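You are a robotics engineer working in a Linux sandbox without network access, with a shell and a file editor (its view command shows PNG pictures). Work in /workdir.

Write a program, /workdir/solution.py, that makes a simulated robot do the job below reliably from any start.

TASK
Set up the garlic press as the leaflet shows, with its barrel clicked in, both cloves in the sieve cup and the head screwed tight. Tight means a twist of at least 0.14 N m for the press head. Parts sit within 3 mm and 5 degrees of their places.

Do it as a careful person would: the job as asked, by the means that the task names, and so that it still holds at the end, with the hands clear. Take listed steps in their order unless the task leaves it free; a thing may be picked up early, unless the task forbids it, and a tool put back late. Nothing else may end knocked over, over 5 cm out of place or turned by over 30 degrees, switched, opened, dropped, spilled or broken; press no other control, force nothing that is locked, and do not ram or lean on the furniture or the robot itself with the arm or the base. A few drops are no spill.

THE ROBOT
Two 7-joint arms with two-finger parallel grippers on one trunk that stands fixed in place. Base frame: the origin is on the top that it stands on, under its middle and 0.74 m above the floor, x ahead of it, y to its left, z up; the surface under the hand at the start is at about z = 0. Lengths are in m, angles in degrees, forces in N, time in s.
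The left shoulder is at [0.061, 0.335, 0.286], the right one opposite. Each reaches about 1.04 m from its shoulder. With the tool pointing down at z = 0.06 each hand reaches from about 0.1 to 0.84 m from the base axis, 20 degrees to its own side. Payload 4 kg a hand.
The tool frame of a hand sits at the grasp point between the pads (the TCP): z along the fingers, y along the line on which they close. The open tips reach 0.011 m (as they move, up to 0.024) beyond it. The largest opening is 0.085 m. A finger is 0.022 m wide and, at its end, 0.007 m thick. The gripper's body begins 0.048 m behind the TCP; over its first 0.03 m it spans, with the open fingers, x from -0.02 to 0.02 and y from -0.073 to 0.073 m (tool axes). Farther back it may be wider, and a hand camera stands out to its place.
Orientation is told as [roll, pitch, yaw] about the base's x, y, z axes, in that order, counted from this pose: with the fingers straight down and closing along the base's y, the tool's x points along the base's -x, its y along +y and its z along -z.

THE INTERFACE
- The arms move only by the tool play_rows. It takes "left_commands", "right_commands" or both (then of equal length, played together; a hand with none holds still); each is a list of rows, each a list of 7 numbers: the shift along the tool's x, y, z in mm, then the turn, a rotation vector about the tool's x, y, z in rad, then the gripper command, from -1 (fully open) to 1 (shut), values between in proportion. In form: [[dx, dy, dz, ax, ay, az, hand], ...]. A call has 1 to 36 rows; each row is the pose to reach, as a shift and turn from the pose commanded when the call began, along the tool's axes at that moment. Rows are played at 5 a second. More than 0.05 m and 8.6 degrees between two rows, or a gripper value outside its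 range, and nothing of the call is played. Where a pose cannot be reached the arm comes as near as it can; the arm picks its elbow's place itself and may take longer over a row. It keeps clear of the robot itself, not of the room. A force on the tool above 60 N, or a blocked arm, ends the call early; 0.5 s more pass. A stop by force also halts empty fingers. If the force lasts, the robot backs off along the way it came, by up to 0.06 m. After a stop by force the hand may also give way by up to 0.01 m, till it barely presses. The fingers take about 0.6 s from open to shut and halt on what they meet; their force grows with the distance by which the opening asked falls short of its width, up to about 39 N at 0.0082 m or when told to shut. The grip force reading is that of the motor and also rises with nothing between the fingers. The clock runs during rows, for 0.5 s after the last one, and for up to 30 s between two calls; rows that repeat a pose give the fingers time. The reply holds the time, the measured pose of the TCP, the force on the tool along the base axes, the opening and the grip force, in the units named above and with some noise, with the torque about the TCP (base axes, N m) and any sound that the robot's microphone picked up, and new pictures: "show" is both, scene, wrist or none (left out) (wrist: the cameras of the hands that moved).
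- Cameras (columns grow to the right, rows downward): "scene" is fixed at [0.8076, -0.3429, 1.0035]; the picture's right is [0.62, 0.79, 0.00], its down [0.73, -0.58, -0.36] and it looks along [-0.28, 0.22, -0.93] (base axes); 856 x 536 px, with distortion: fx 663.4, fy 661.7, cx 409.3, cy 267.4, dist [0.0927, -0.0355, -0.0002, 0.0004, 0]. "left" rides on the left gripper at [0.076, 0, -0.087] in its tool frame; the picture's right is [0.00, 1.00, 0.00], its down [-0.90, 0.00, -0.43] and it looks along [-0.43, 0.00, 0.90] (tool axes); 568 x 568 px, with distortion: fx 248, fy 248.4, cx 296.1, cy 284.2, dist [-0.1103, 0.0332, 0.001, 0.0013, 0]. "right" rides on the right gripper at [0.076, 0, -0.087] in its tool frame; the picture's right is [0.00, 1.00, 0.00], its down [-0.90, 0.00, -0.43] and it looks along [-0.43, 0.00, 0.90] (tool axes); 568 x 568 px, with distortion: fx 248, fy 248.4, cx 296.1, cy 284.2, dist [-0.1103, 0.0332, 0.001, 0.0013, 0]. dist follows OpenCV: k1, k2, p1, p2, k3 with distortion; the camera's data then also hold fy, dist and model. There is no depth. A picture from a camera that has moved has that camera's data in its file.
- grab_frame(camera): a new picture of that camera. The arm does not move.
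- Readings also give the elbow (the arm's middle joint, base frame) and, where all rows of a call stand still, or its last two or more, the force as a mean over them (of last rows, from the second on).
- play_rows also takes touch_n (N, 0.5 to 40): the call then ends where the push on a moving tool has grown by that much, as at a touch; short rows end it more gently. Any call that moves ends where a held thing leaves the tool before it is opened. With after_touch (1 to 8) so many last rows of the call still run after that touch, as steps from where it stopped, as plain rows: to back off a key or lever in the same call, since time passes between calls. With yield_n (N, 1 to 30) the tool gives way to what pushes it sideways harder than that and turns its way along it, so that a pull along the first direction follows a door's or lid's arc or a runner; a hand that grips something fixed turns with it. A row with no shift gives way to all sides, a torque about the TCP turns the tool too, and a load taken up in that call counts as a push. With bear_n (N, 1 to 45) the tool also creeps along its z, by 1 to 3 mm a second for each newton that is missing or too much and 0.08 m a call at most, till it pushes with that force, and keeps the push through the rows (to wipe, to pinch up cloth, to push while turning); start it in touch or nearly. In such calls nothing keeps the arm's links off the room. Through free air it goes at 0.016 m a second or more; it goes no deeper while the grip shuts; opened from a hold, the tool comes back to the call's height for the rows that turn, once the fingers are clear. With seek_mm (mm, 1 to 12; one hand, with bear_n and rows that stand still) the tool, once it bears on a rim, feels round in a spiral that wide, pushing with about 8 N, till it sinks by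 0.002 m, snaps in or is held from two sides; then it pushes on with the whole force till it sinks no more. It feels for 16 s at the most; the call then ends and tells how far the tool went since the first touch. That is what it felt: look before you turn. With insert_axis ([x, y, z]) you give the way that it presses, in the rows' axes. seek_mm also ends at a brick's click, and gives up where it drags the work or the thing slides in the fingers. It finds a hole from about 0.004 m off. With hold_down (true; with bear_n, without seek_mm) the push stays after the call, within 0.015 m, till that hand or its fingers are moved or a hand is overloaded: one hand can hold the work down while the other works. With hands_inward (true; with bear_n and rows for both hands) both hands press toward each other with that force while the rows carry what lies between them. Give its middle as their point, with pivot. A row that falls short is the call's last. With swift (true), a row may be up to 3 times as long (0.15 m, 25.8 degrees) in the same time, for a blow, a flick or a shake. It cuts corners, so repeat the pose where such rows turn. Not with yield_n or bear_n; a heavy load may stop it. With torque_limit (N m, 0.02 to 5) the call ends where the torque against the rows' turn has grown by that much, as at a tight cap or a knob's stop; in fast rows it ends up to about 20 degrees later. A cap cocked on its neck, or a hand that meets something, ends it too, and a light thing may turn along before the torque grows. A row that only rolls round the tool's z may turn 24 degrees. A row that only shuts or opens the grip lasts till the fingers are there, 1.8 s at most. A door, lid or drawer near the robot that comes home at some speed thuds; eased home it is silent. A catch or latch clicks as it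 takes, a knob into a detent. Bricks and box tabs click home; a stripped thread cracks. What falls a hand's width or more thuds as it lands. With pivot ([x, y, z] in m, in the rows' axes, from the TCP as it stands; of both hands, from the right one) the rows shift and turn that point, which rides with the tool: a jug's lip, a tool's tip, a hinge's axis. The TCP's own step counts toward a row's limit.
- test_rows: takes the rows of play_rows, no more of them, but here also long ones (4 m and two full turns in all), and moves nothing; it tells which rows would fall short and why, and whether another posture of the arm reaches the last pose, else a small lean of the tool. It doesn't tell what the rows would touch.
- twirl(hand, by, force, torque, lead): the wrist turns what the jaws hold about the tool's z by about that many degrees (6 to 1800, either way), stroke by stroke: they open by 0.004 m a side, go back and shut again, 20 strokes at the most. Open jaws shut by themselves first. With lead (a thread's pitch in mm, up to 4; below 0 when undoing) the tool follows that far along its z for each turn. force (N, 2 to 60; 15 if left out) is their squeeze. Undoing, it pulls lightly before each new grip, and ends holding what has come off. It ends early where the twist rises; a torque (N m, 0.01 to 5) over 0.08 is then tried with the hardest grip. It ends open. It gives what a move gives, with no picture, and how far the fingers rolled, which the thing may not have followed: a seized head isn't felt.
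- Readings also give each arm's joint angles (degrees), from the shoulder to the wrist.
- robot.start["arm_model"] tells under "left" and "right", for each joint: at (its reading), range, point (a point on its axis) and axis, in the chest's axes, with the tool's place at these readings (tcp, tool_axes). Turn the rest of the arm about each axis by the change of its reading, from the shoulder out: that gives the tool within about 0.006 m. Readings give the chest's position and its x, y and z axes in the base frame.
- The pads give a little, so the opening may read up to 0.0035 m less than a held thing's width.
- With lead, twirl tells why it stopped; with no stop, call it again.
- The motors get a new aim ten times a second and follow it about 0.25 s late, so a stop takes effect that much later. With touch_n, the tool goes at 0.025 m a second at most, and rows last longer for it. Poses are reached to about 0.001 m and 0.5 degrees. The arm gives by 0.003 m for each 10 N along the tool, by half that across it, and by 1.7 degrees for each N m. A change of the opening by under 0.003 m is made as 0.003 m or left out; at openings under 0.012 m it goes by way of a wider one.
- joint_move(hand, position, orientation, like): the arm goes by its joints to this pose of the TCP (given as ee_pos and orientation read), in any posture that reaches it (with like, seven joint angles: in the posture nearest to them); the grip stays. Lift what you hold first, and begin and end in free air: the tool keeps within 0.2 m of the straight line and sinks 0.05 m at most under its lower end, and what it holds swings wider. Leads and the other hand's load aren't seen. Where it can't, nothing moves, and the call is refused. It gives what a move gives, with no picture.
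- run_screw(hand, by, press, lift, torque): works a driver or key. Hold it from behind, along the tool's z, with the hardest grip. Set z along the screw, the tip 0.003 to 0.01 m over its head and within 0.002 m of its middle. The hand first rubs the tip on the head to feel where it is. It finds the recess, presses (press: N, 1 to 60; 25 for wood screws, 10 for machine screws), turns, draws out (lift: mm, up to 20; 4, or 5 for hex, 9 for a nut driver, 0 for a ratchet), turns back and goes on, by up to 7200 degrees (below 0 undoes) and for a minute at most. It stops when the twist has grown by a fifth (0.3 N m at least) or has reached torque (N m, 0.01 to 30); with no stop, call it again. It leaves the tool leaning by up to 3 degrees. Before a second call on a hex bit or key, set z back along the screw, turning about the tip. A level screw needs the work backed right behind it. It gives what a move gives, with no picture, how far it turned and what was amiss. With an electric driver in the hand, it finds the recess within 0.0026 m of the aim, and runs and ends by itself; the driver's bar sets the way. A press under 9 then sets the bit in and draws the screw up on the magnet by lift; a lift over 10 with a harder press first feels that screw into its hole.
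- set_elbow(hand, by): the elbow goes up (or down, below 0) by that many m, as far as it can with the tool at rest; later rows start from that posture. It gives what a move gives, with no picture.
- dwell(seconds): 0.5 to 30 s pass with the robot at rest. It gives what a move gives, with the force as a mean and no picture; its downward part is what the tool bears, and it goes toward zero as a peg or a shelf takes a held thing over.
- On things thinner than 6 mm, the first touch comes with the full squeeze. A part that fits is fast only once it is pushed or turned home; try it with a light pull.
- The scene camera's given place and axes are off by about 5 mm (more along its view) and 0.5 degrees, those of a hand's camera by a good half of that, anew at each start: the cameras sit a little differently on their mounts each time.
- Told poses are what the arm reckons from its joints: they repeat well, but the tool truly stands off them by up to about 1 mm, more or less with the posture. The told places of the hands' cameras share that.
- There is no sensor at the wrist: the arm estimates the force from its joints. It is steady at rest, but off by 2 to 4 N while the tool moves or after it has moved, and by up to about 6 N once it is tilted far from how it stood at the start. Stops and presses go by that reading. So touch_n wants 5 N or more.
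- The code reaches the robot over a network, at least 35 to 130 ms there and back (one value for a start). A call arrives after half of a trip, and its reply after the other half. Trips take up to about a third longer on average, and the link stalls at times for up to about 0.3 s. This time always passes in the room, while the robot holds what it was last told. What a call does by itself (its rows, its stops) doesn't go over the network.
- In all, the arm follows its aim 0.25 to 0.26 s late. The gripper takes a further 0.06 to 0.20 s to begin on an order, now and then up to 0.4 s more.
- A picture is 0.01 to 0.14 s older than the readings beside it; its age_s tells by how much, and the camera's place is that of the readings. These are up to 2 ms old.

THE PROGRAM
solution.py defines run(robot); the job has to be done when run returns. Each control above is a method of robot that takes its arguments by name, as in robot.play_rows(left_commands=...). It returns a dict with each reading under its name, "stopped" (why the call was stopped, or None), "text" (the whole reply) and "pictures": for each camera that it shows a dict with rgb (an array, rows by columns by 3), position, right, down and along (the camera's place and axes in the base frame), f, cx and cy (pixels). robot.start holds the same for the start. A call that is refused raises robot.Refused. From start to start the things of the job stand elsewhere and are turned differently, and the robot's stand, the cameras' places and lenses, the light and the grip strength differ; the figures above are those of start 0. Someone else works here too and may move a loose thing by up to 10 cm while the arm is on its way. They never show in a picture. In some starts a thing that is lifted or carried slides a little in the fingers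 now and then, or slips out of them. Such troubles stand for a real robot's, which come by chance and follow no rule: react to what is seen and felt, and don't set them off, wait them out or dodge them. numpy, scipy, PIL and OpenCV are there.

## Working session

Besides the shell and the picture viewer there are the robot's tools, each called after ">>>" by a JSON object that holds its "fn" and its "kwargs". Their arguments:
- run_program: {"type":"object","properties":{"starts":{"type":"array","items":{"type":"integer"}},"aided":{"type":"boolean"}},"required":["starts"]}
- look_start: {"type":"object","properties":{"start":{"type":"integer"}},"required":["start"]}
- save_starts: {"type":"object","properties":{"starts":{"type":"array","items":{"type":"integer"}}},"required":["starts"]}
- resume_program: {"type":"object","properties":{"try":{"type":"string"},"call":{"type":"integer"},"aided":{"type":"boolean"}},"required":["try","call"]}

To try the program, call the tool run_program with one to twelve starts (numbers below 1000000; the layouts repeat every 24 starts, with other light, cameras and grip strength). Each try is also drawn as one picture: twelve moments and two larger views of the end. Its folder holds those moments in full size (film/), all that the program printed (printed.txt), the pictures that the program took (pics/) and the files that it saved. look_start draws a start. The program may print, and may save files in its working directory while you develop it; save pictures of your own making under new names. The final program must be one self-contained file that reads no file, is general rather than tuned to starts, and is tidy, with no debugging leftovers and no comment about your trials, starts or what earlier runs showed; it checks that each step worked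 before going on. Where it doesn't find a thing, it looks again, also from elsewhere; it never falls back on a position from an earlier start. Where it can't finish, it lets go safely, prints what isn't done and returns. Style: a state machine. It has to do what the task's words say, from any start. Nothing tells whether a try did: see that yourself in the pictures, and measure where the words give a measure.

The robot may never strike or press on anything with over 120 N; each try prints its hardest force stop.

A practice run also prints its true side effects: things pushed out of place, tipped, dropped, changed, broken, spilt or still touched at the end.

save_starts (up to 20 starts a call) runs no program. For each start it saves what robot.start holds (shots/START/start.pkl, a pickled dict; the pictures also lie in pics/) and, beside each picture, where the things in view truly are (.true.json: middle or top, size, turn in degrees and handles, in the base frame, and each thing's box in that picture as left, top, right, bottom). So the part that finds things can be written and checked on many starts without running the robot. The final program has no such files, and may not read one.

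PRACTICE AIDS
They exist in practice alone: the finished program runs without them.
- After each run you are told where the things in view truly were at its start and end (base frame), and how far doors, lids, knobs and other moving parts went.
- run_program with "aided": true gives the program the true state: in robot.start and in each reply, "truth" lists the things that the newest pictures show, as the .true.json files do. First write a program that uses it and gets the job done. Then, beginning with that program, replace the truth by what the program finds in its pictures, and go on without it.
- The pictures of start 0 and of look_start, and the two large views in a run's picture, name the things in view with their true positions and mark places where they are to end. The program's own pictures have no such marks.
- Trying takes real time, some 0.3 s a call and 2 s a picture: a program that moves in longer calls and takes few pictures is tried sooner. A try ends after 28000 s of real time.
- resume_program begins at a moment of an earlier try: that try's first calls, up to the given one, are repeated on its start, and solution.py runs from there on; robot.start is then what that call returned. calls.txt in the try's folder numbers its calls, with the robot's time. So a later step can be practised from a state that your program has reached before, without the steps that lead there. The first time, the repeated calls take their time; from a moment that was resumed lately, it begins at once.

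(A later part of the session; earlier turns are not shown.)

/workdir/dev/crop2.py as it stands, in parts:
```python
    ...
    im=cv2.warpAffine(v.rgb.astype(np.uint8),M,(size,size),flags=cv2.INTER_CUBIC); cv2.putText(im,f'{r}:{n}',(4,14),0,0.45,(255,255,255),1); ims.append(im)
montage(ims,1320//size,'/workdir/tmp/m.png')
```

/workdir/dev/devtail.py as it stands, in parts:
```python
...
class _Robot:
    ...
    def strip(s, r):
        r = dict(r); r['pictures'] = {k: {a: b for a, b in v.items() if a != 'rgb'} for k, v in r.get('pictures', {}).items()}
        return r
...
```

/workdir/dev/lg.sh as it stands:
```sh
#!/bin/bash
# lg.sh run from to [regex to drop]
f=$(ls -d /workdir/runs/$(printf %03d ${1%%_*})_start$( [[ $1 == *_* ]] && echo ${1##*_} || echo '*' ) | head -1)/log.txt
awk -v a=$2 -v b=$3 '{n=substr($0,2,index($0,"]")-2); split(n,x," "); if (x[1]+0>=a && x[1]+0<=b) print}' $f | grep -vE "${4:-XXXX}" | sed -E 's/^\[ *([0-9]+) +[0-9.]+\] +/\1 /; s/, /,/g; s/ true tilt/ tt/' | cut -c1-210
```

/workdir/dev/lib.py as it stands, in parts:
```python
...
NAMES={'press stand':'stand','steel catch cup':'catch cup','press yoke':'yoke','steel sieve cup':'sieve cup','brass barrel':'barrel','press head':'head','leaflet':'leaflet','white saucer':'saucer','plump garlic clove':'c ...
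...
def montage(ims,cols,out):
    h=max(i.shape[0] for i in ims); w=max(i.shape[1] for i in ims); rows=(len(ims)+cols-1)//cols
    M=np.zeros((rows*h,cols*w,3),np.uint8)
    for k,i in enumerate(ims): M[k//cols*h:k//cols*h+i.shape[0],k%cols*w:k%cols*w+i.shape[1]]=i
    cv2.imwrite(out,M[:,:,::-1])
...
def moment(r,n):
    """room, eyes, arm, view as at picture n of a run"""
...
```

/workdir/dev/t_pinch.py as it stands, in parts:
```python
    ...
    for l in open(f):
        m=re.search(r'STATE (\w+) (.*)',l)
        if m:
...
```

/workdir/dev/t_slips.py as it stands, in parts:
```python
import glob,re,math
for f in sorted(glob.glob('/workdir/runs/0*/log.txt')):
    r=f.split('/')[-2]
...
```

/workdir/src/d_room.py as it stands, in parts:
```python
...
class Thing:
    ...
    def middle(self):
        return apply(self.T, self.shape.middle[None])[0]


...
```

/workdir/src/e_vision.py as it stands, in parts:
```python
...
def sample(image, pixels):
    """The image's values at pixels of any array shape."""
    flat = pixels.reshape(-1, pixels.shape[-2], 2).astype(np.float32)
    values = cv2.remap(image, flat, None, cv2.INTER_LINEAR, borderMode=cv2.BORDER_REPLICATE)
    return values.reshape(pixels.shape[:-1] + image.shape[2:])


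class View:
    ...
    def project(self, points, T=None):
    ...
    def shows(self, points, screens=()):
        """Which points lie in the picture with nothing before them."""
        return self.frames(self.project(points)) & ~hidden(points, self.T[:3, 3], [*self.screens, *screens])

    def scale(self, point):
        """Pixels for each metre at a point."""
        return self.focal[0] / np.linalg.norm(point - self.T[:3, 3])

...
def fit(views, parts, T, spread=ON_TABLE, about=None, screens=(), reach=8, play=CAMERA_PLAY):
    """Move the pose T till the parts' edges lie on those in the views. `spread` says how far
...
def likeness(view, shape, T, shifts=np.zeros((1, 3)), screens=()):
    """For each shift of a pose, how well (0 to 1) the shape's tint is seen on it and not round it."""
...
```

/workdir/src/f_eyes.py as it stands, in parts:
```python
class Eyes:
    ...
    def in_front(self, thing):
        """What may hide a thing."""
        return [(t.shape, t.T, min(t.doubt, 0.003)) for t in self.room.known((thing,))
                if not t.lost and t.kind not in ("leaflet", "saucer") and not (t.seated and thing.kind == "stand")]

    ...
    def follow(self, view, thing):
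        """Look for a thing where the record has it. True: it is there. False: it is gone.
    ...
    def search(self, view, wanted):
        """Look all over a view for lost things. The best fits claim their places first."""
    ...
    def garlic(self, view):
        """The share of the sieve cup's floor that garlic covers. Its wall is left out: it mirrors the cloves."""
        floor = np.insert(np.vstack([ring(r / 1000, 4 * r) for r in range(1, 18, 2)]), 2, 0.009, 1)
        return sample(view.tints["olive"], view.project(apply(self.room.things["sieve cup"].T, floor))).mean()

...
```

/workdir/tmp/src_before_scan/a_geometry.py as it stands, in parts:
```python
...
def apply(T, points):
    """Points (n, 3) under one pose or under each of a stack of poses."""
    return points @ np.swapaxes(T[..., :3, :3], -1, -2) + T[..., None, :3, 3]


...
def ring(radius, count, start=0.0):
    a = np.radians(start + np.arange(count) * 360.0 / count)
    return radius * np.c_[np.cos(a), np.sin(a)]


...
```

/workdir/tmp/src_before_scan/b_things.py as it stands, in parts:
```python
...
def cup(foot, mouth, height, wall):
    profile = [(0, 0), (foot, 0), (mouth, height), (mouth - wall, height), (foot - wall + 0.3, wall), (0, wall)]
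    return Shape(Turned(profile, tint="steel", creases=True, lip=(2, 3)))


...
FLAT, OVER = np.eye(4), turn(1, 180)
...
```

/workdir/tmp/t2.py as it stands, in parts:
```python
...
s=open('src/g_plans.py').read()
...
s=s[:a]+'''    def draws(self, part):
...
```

>>> {"fn": "resume_program", "kwargs": {"try": "061_start1", "call": 212, "aided": true}}

```text
start 1: the program ran to its end; ended at 500 s after 26 calls; force stops 0; side effects: press barrel is still touched; picture: runs/062_start1/film.png
truly, at the start (base frame, m): press stand middle [0.452, -0.216, 0.044], turned -95.0 degrees; steel catch cup middle [0.501, -0.063, 0.016], turned 105.0 degrees; press yoke middle [0.706, -0.064, 0.005], turned 47.0 degrees; steel sieve cup middle [0.85, -0.231, 0.022], turned -141.0 degrees; plump garlic clove middle [0.252, -0.045, 0.011], turned 6.0 degrees; plump garlic clove middle [0.289, -0.036, 0.011], turned 22.0 degrees; brass barrel middle [0.72, -0.248, 0.029], turned -80.0 degrees; press head middle [0.598, -0.246, 0.027], turned 102.0 degrees; leaflet middle [0.571, 0.219, 0.133], turned 5.0 degrees; white saucer middle [0.272, -0.041, 0.008], turned 13.0 degrees
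truly, at the end (base frame, m): press stand middle [0.452, -0.216, 0.044], turned -95.0 degrees; steel catch cup middle [0.452, -0.216, 0.031], turned 99.0 degrees; press yoke middle [0.452, -0.216, 0.075], turned 85.0 degrees; steel sieve cup middle [0.85, -0.231, 0.022], turned -141.0 degrees; plump garlic clove middle [0.252, -0.045, 0.011], turned 6.0 degrees; plump garlic clove middle [0.289, -0.036, 0.011], turned 22.0 degrees; brass barrel middle [0.452, -0.217, 0.087], turned -96.0 degrees; press head middle [0.598, -0.246, 0.027], turned 102.0 degrees; white saucer middle [0.272, -0.041, 0.008], turned 13.0 degrees; leaflet middle [0.571, 0.219, 0.133], turned 5.0 degrees
pressed 105.7 [-5.9, 9.2, 29.7] False [('s yoke', [0.452, -0.216, 0.075], 180), ('barrel', [0.452, -0.217, 0.087], 0)]
up 105.7 [-6.2, 7.8, 27.2] False [('s yoke', [0.452, -0.216, 0.075], 180), ('barrel', [0.452, -0.217, 0.087], 0)]
up 105.8 [-5.4, 6.6, 24.5] False [('s yoke', [0.452, -0.216, 0.075], 180), ('barrel', [0.452, -0.217, 0.087], 0)]
up 105.8 [-4.8, 5.6, 21.8] False [('s yoke', [0.452, -0.216, 0.075], 180), ('barrel', [0.452, -0.217, 0.087], 0)]
up 105.8 [-4.1, 4.6, 18.8] False [('s yoke', [0.452, -0.216, 0.075], 180), ('barrel', [0.452, -0.217, 0.087], 0)]
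up 105.8 [-2.4, 4.1, 16.1] False [('s yoke', [0.452, -0.216, 0.075], 180), ('barrel', [0.452, -0.217, 0.087], 0)]
up 105.8 [-1.9, 3.2, 13.8] False [('s yoke', [0.452, -0.216, 0.075], 180), ('barrel', [0.452, -0.217, 0.087], 0)]
down 105.8 [-0.2, 2.3, 1.5] False [('s yoke', [0.452, -0.216, 0.075], 180), ('barrel', [0.452, -0.216, 0.087], 0)]
pressed 105.8 [-6.8, 10.2, 30.6] False [('s yoke', [0.452, -0.216, 0.075], 180), ('barrel', [0.452, -0.217, 0.087], 0)]
pressed 105.7 [-10.3, 15.7, 43.7] False [('s yoke', [0.452, -0.216, 0.075], 180), ('barrel', [0.452, -0.217, 0.087], 0)]
calls 238 robot 500s cpu 3s wall 67s
```

```bash
cd /workdir; dev/lg.sh 61_1 34 104 'play_|joint|pic |follow (stand|saucer|head|sieve|first|second|barrel)|STATE (RECOVER|NEXT)' | grep -E "yoke" | grep -v STATE | cut -c1-150; grep -h "yoke.*true tilt1[0-9][0-9]" runs/0*/log.txt -l; cat > dev/crop3.py <<'E'
# crop3.py half size thing RUN:n ... -> tmp/m.png: crops round a thing (true middle if aided)
import sys
from lib import *
half,size,name=float(sys.argv[1]),int(sys.argv[2]),sys.argv[3]; ims=[]
for a in sys.argv[4:]:
    r,n=a.split(':'); room,eyes,arm,v=moment(r,int(n)); tr=[t for t in v.truth if NAMES.get(t['name'])==name]
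    P=np.array(tr[0]['centre']) if tr else room.things[name].middle()
    c=v.project(P[None])[0]; k=size/2/(half*v.scale(P)); M=np.array([[k,0,size/2-k*c[0]],[0,k,size/2-k*c[1]]])
    im=cv2.warpAffine((255*(v.rgb/255)**0.6).astype(np.uint8),M,(size,size),flags=cv2.INTER_CUBIC); cv2.putText(im,f'{r}:{n}',(4,14),0,0.45,(255,255,255),1); ims.append(im)
montage(ims,1320//size,'/workdir/tmp/m.png')
E
```

```text
39 search yoke m0.90 s1.00 M5.1 (706.9,-63.9,5.0) lean0.0 yaw47.5  ERR[0.9 0.1 0. ] tt0 yaw47.0
43 follow yoke True m0.91 s1.00 M5.2 (706.3,-64.8,5.0) lean0.0 yaw47.2 d0.9   ERR[ 0.3 -0.8  0. ] tt0 yaw47.0
45 follow yoke True m0.85 s1.00 M5.0 (706.3,-64.7,5.0) lean0.0 yaw47.2 d0.7   ERR[ 0.3 -0.7  0. ] tt0 yaw47.0
51 DROPTEST yoke 0.008 0.006 (434.1,-207.4,118.5) lean0.1 yaw85.2
59 measure yoke ['m0.14 s0.92 M-0.8 (-0.5,1.7,0.0) lean0.0 yaw0.2']   ERR[ 79.6 -16.2  61. ] tt166 yaw86.0
61 measure yoke ['m0.08 s0.94 M-1.3 (-1.2,1.6,0.0) lean0.0 yaw0.6']   ERR[ 79.7 -16.3  61. ] tt166 yaw86.0
63 measure yoke ['m0.18 s0.95 M-0.5 (-4.9,4.1,0.0) lean0.0 yaw5.8']   ERR[ 79.5 -16.3  61. ] tt166 yaw86.0
63 TROUBLE check Trouble("the yoke doesn't sit where it should")
66 search yoke m0.83 s0.88 M3.9 (372.0,-200.1,6.0) lean11.4 yaw85.1  ERR[-1.  -0.1 -8. ] tt166 yaw86.0
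68 search yoke m0.82 s0.93 M4.3 (373.5,-200.3,13.0) lean11.4 yaw85.6  ERR[ 0.5 -0.3 -1. ] tt166 yaw86.0
72 follow yoke True m0.64 s0.94 M2.7 (373.7,-200.1,13.0) lean11.4 yaw86.0 d1.3   ERR[ 0.7 -0.1 -1. ] tt166 yaw86.0
74 follow yoke True m0.56 s0.94 M2.2 (373.9,-200.5,13.0) lean11.4 yaw86.0 d1.1   ERR[ 0.9 -0.5 -1. ] tt166 yaw86.0
90 measure yoke ['m0.71 s0.92 M3.4 (0.4,-0.2,0.0) lean0.0 yaw-0.3']   ERR[ 0.7 -0.2 -0. ] tt180 yaw85.0
runs/061_start1/log.txt
```

```bash
cd /workdir && dev/py dev/crop3.py 0.08 440 yoke 61_1:43 61_1:45 61_1:39 61_1:72 61_1:74 61_1:90
```

```text
(no output)
```

View /workdir/tmp/m.png

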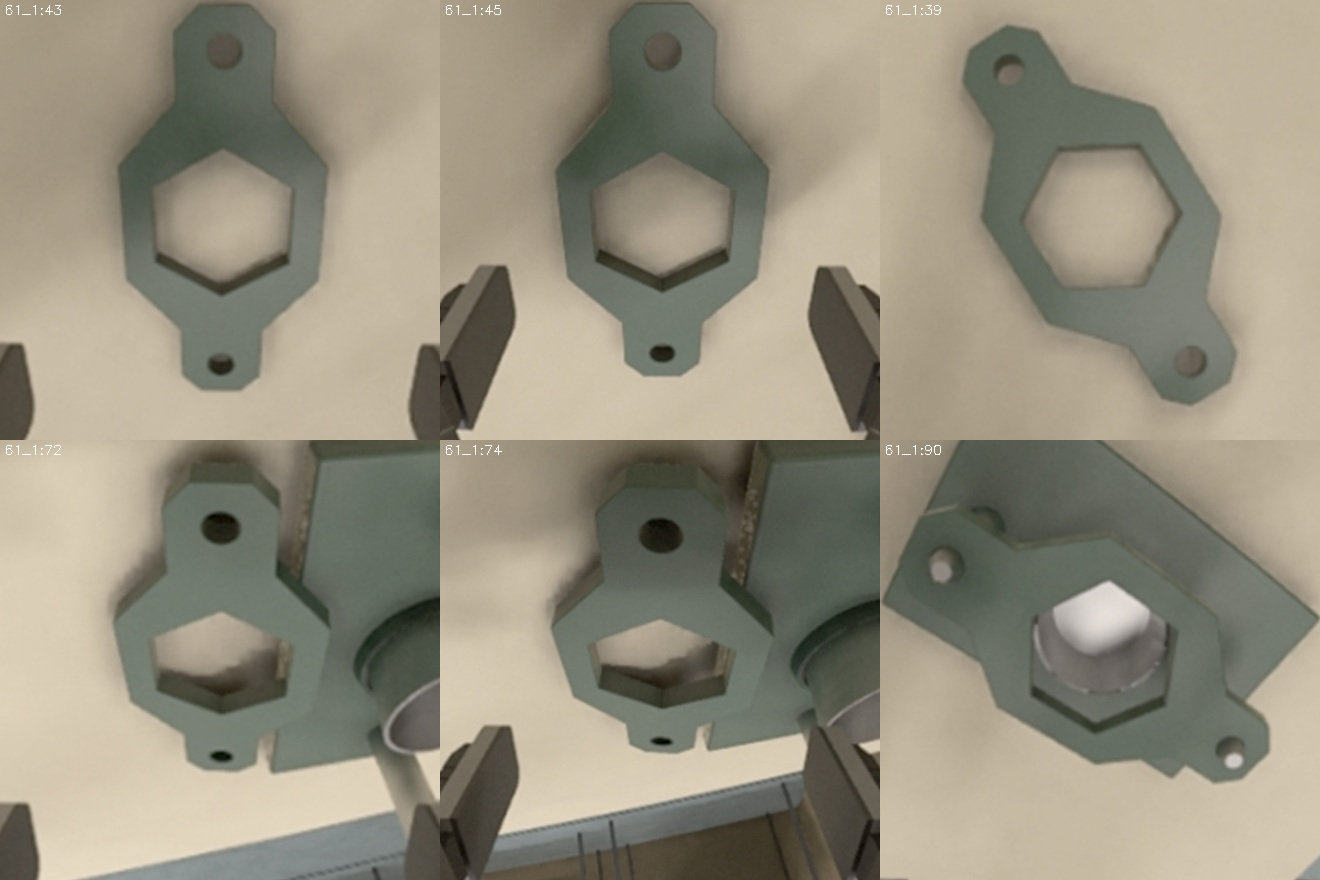

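```bash
cd /workdir && dev/lg.sh 61_7 128 160 'pic |follow |STATE (RECOVER|NEXT)|TROUBLE' | cut -c1-150 | head -44; grep -A8 "STATE FASTEN barrel" runs/054*/log.txt | sed -E 's/^\[[^]]*\] +//' | cut -c1-150 | head -9
```

```text
128 joint r 0  [257.4,-60.6,236.3] [1.0,52.0,-63.1] F [0.6,0.5,-0.3] Mz 0.16 w 0.0852 0.0 q7 -33.8 
129 joint r 0  [256.3,-60.2,102.8] [0.9,52.1,-63.2] F [-0.6,-0.6,1.6] Mz 0.23 w 0.0852 0.0 q7 -5.5 
130 play_ r 3  [256.2,-60.3,102.9] [0.9,52.0,-63.2] F [-0.7,-0.7,1.7] Mz 0.19 w 0.0693 0.0 q7 -5.6 
131 play_ r 2  [257.0,-60.3,103.3] [0.9,52.0,-63.2] F [-1.1,-0.5,0.5] Mz 0.1 w 0.0693 0.0 q7 -5.8 
133 play_ r 4  [239.0,-23.7,72.9] [0.6,52.5,-62.9] F [-1.0,-2.0,1.7] Mz 0.0 w 0.0693 0.0 q7 1.5 
134 STATE GRASP catch cup
135 play_ r 2  [235.5,-15.2,65.5] [1.0,52.0,-62.7] F [-0.4,-1.0,1.3] Mz 0.17 w 0.0693 0.1 q7 3.3 
136 play_ r 3 {'touch_n': 9} [225.1,4.6,47.6] [1.2,52.0,-62.1] F [1.2,-0.7,0.8] Mz 0.26 w 0.0693 0.1 q7 7.6 
137 play_ r 3  [224.7,4.5,47.7] [1.1,52.0,-62.1] F [1.0,-0.7,1.1] Mz 0.23 w 0.0528 47.1 q7 7.6 
138 play_ r 4  [224.9,4.5,82.8] [1.1,52.0,-62.1] F [-0.3,-0.3,0.4] Mz 0.18 w 0.0528 47.4 q7 -0.4 
138 STATE CARRY catch cup
139 joint r 0  [225.3,4.7,143.8] [1.2,51.8,-62.2] F [0.2,-0.5,-1.3] Mz 0.09 w 0.0528 46.7 q7 -16.1 
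140 joint r 0  [226.2,4.4,253.4] [0.9,52.1,-62.3] F [1.3,0.1,0.0] Mz 0.52 w 0.0528 47.0 q7 -42.9 
140 REFUSED joint_move it found no way there; nothing moved
141 play_ r 3  [226.0,4.2,283.3] [0.8,52.1,-62.4] F [0.1,-0.6,-0.5] Mz 0.1 w 0.0528 46.3 q7 -49.2 
141 STATE CARRY catch cup
141 REFUSED joint_move it found no way there; nothing moved
142 play_ r 3  [224.8,4.6,312.9] [0.8,52.1,-62.4] F [1.4,-0.3,0.1] Mz 0.29 w 0.0528 46.6 q7 -55.0 
142 STATE CARRY catch cup
143 joint r 0  [325.5,10.2,356.4] [24.9,40.9,-45.8] F [-1.5,-1.0,-1.3] Mz 0.13 w 0.0528 46.6 q7 -52.5 
143 REFUSED joint_move it found no way there; nothing moved
144 play_ r 3  [324.4,9.7,386.8] [24.9,40.9,-45.8] F [-1.1,-0.4,0.0] Mz 0.06 w 0.0528 46.4 q7 -57.4 
144 STATE CARRY catch cup
144 REFUSED joint_move it found no way there; nothing moved
145 play_ r 3  [324.7,9.3,416.5] [24.8,41.0,-45.8] F [-0.3,-0.5,-0.2] Mz 0.22 w 0.0528 46.6 q7 -61.8 
145 STATE CARRY catch cup
146 joint r 0  [326.1,9.0,356.3] [24.8,41.0,-45.9] F [-0.2,0.1,0.6] Mz 0.28 w 0.0528 47.0 q7 -52.4 
146 REFUSED joint_move it found no way there; nothing moved
147 play_ r 3  [325.6,8.3,386.5] [24.9,41.0,-45.8] F [-0.5,0.1,-0.8] Mz 0.14 w 0.0528 46.7 q7 -57.2 
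147 STATE CARRY catch cup
148 joint r 0  [518.8,115.3,484.1] [70.1,25.2,-41.3] F [0.0,0.9,-0.3] Mz 0.18 w 0.0528 46.3 q7 -8.4 
148 REFUSED joint_move it found no way there; nothing moved
149 play_ r 3  [519.4,114.5,514.5] [70.1,25.2,-41.3] F [-0.3,1.0,0.1] Mz 0.18 w 0.0528 47.1 q7 -26.9 
149 STATE CARRY catch cup
149 REFUSED joint_move it found no way there; nothing moved
150 play_ r 3  [518.8,115.4,544.6] [70.1,25.2,-41.3] F [0.2,0.4,0.1] Mz 0.26 w 0.0528 46.5 q7 -41.8 
150 STATE CARRY catch cup
150 REFUSED joint_move it found no way there; nothing moved
151 play_ r 3  [519.0,115.5,574.6] [70.1,25.2,-41.3] F [-1.2,-1.7,-0.3] Mz 0.4 w 0.0528 46.9 q7 -53.6 
151 STATE CARRY catch cup
151 REFUSED joint_move it found no way there; nothing moved
152 play_ r 3  [518.7,114.9,604.1] [70.1,25.2,-41.3] F [0.4,-0.6,-1.4] Mz 0.37 w 0.0528 47.0 q7 -63.0 
152 STATE CARRY catch cup
152 REFUSED joint_move it found no way there; nothing movedgrep: runs/054*/log.txt: No such file or directory
```

```bash
cd /workdir && cat > dev/t_chk.py <<'E'
# statistics of the sieve and garlic checks over the logged runs
from lib import *
import re
out=[]
for d in sorted(glob.glob('/workdir/runs/0*/log.txt')):
    d=d[:-8]; r=d.split('/')[-1]
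    if int(r[:3])<34 or int(r[:3]) in (49,54,57,60,62): continue
    state=None; row=dict(run=r[:3]+'_'+r[9:],sieve=[],first=[],second=[]); seen=set()
    for l in open(d+'/log.txt'):
        m=re.search(r'STATE (\w+) (.*)',l)
        if m: state=m[1],m[2].strip()
        if state and state[0]=='CHECK' and ('measure sieve' in l or re.search(r'garlic \d',l)):
            n=int(l[1:].split()[0])
            if n in seen: continue
            seen.add(n)
            try: room,eyes,arm,v=moment(d,n)
            except Exception as e: continue
            eyes.follow(v,room.things['stand']); cup=room.things['sieve cup']
            if 'measure' in l:
                f=fit([v],[(cup.shape,FLAT)],cup.T,screens=eyes.in_front(cup),reach=5)[0]
                pts=apply(cup.T,np.insert(np.vstack([ring(0.018,24)]*3),2,np.repeat([0.02,0.03,0.04],24),1)); pts=pts[v.shows(pts,eyes.in_front(cup))]
                row['sieve'].append((round(f.match,2),round(float(likeness(v,cup.shape,f.T,screens=eyes.in_front(cup))[0]),2),round(float(sample(v.tints['brass'],v.project(pts)).mean()),2)))
            else: row[state[1].split()[0]].append((n,round(float(eyes.garlic(v)),3)))
    out.append(row)
pickle.dump(out,open('/workdir/tmp/chk.pkl','wb'))
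S=np.array([s for r in out for s in r['sieve']]); print('sieve odd',[(r['run'],s) for r in out for s in r['sieve'] if s[0]<0.62 or s[1]<0.3 or s[2]>0.3])
print('sieve pct',np.percentile(S,[10,25,50,90],axis=0).round(2).tolist())
G=[(r['run'],r['first'][-1][1],r['second'][-1][1]) for r in out if r['first'] and r['second']]
print('single',np.sort([g[1] for g in G]).round(2)); print('double',np.sort([g[2] for g in G]).round(2)); print('gain',[(g[0],g[1],g[2]) for g in sorted(G,key=lambda g:g[2]-g[1])[:8]])
E
timeout 560 dev/py dev/t_chk.py
```

```text
sieve odd [('034_17', (np.float64(0.61), 0.94, 0.0)), ('055_134', (np.float64(0.59), 0.96, 0.0)), ('061_16', (np.float64(0.42), 0.09, 1.0)), ('061_16', (np.float64(0.39), 0.08, 1.0)), ('061_16', (np.float64(0.48), 0.07, 1.0)), ('061_7', (np.float64(0.2), 0.28, 0.05)), ('061_7', (np.float64(0.33), 0.46, 0.0)), ('061_7', (np.float64(0.23), 0.24, 0.04))]
sieve pct [[0.61, 0.67, 0.0], [0.73, 0.84, 0.01], [0.82, 0.9, 0.02], [0.89, 0.96, 0.05]]
single [0.11 0.15 0.15 0.18 0.18 0.18 0.19 0.2  0.2  0.2  0.2  0.21 0.21 0.21 0.21 0.21 0.21 0.21 0.21 0.21 0.21 0.21 0.22 0.22 0.22 0.22 0.22 0.22 0.22 0.22 0.22 0.22 0.23 0.23 0.23 0.23 0.23 0.23 0.23
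 0.23 0.24 0.24 0.24 0.24 0.24 0.24 0.24 0.24 0.25 0.25 0.25 0.25 0.26 0.26 0.26 0.26 0.27 0.27 0.27 0.29 0.36 0.38 0.46 0.46]
double [0.2  0.22 0.26 0.33 0.36 0.36 0.37 0.39 0.41 0.42 0.43 0.43 0.44 0.44 0.44 0.44 0.45 0.45 0.45 0.46 0.46 0.46 0.46 0.46 0.46 0.47 0.47 0.47 0.47 0.47 0.48 0.48 0.48 0.48 0.49 0.49 0.49 0.49 0.49
 0.49 0.5  0.5  0.5  0.5  0.5  0.5  0.51 0.51 0.51 0.51 0.51 0.51 0.52 0.52 0.52 0.52 0.52 0.52 0.53 0.53 0.53 0.55 0.64 0.8 ]
gain [('055_133', 0.46, 0.199), ('047_118', 0.459, 0.223), ('061_23', 0.196, 0.259), ('042_100', 0.235, 0.331), ('046_114', 0.21, 0.356), ('056_137', 0.21, 0.364), ('044_107', 0.213, 0.372), ('061_16', 0.231, 0.406)]
```

```bash
cd /workdir && ls && wc -l src/*.py
```

```text
dev
pics
runs
shots
solution.py
src
start0
tmp
   290 src/a_geometry.py
    72 src/b_things.py
   201 src/c_arm.py
   307 src/d_room.py
   332 src/e_vision.py
   185 src/f_eyes.py
   338 src/g_plans.py
   522 src/h_job.py
  2247 total
```

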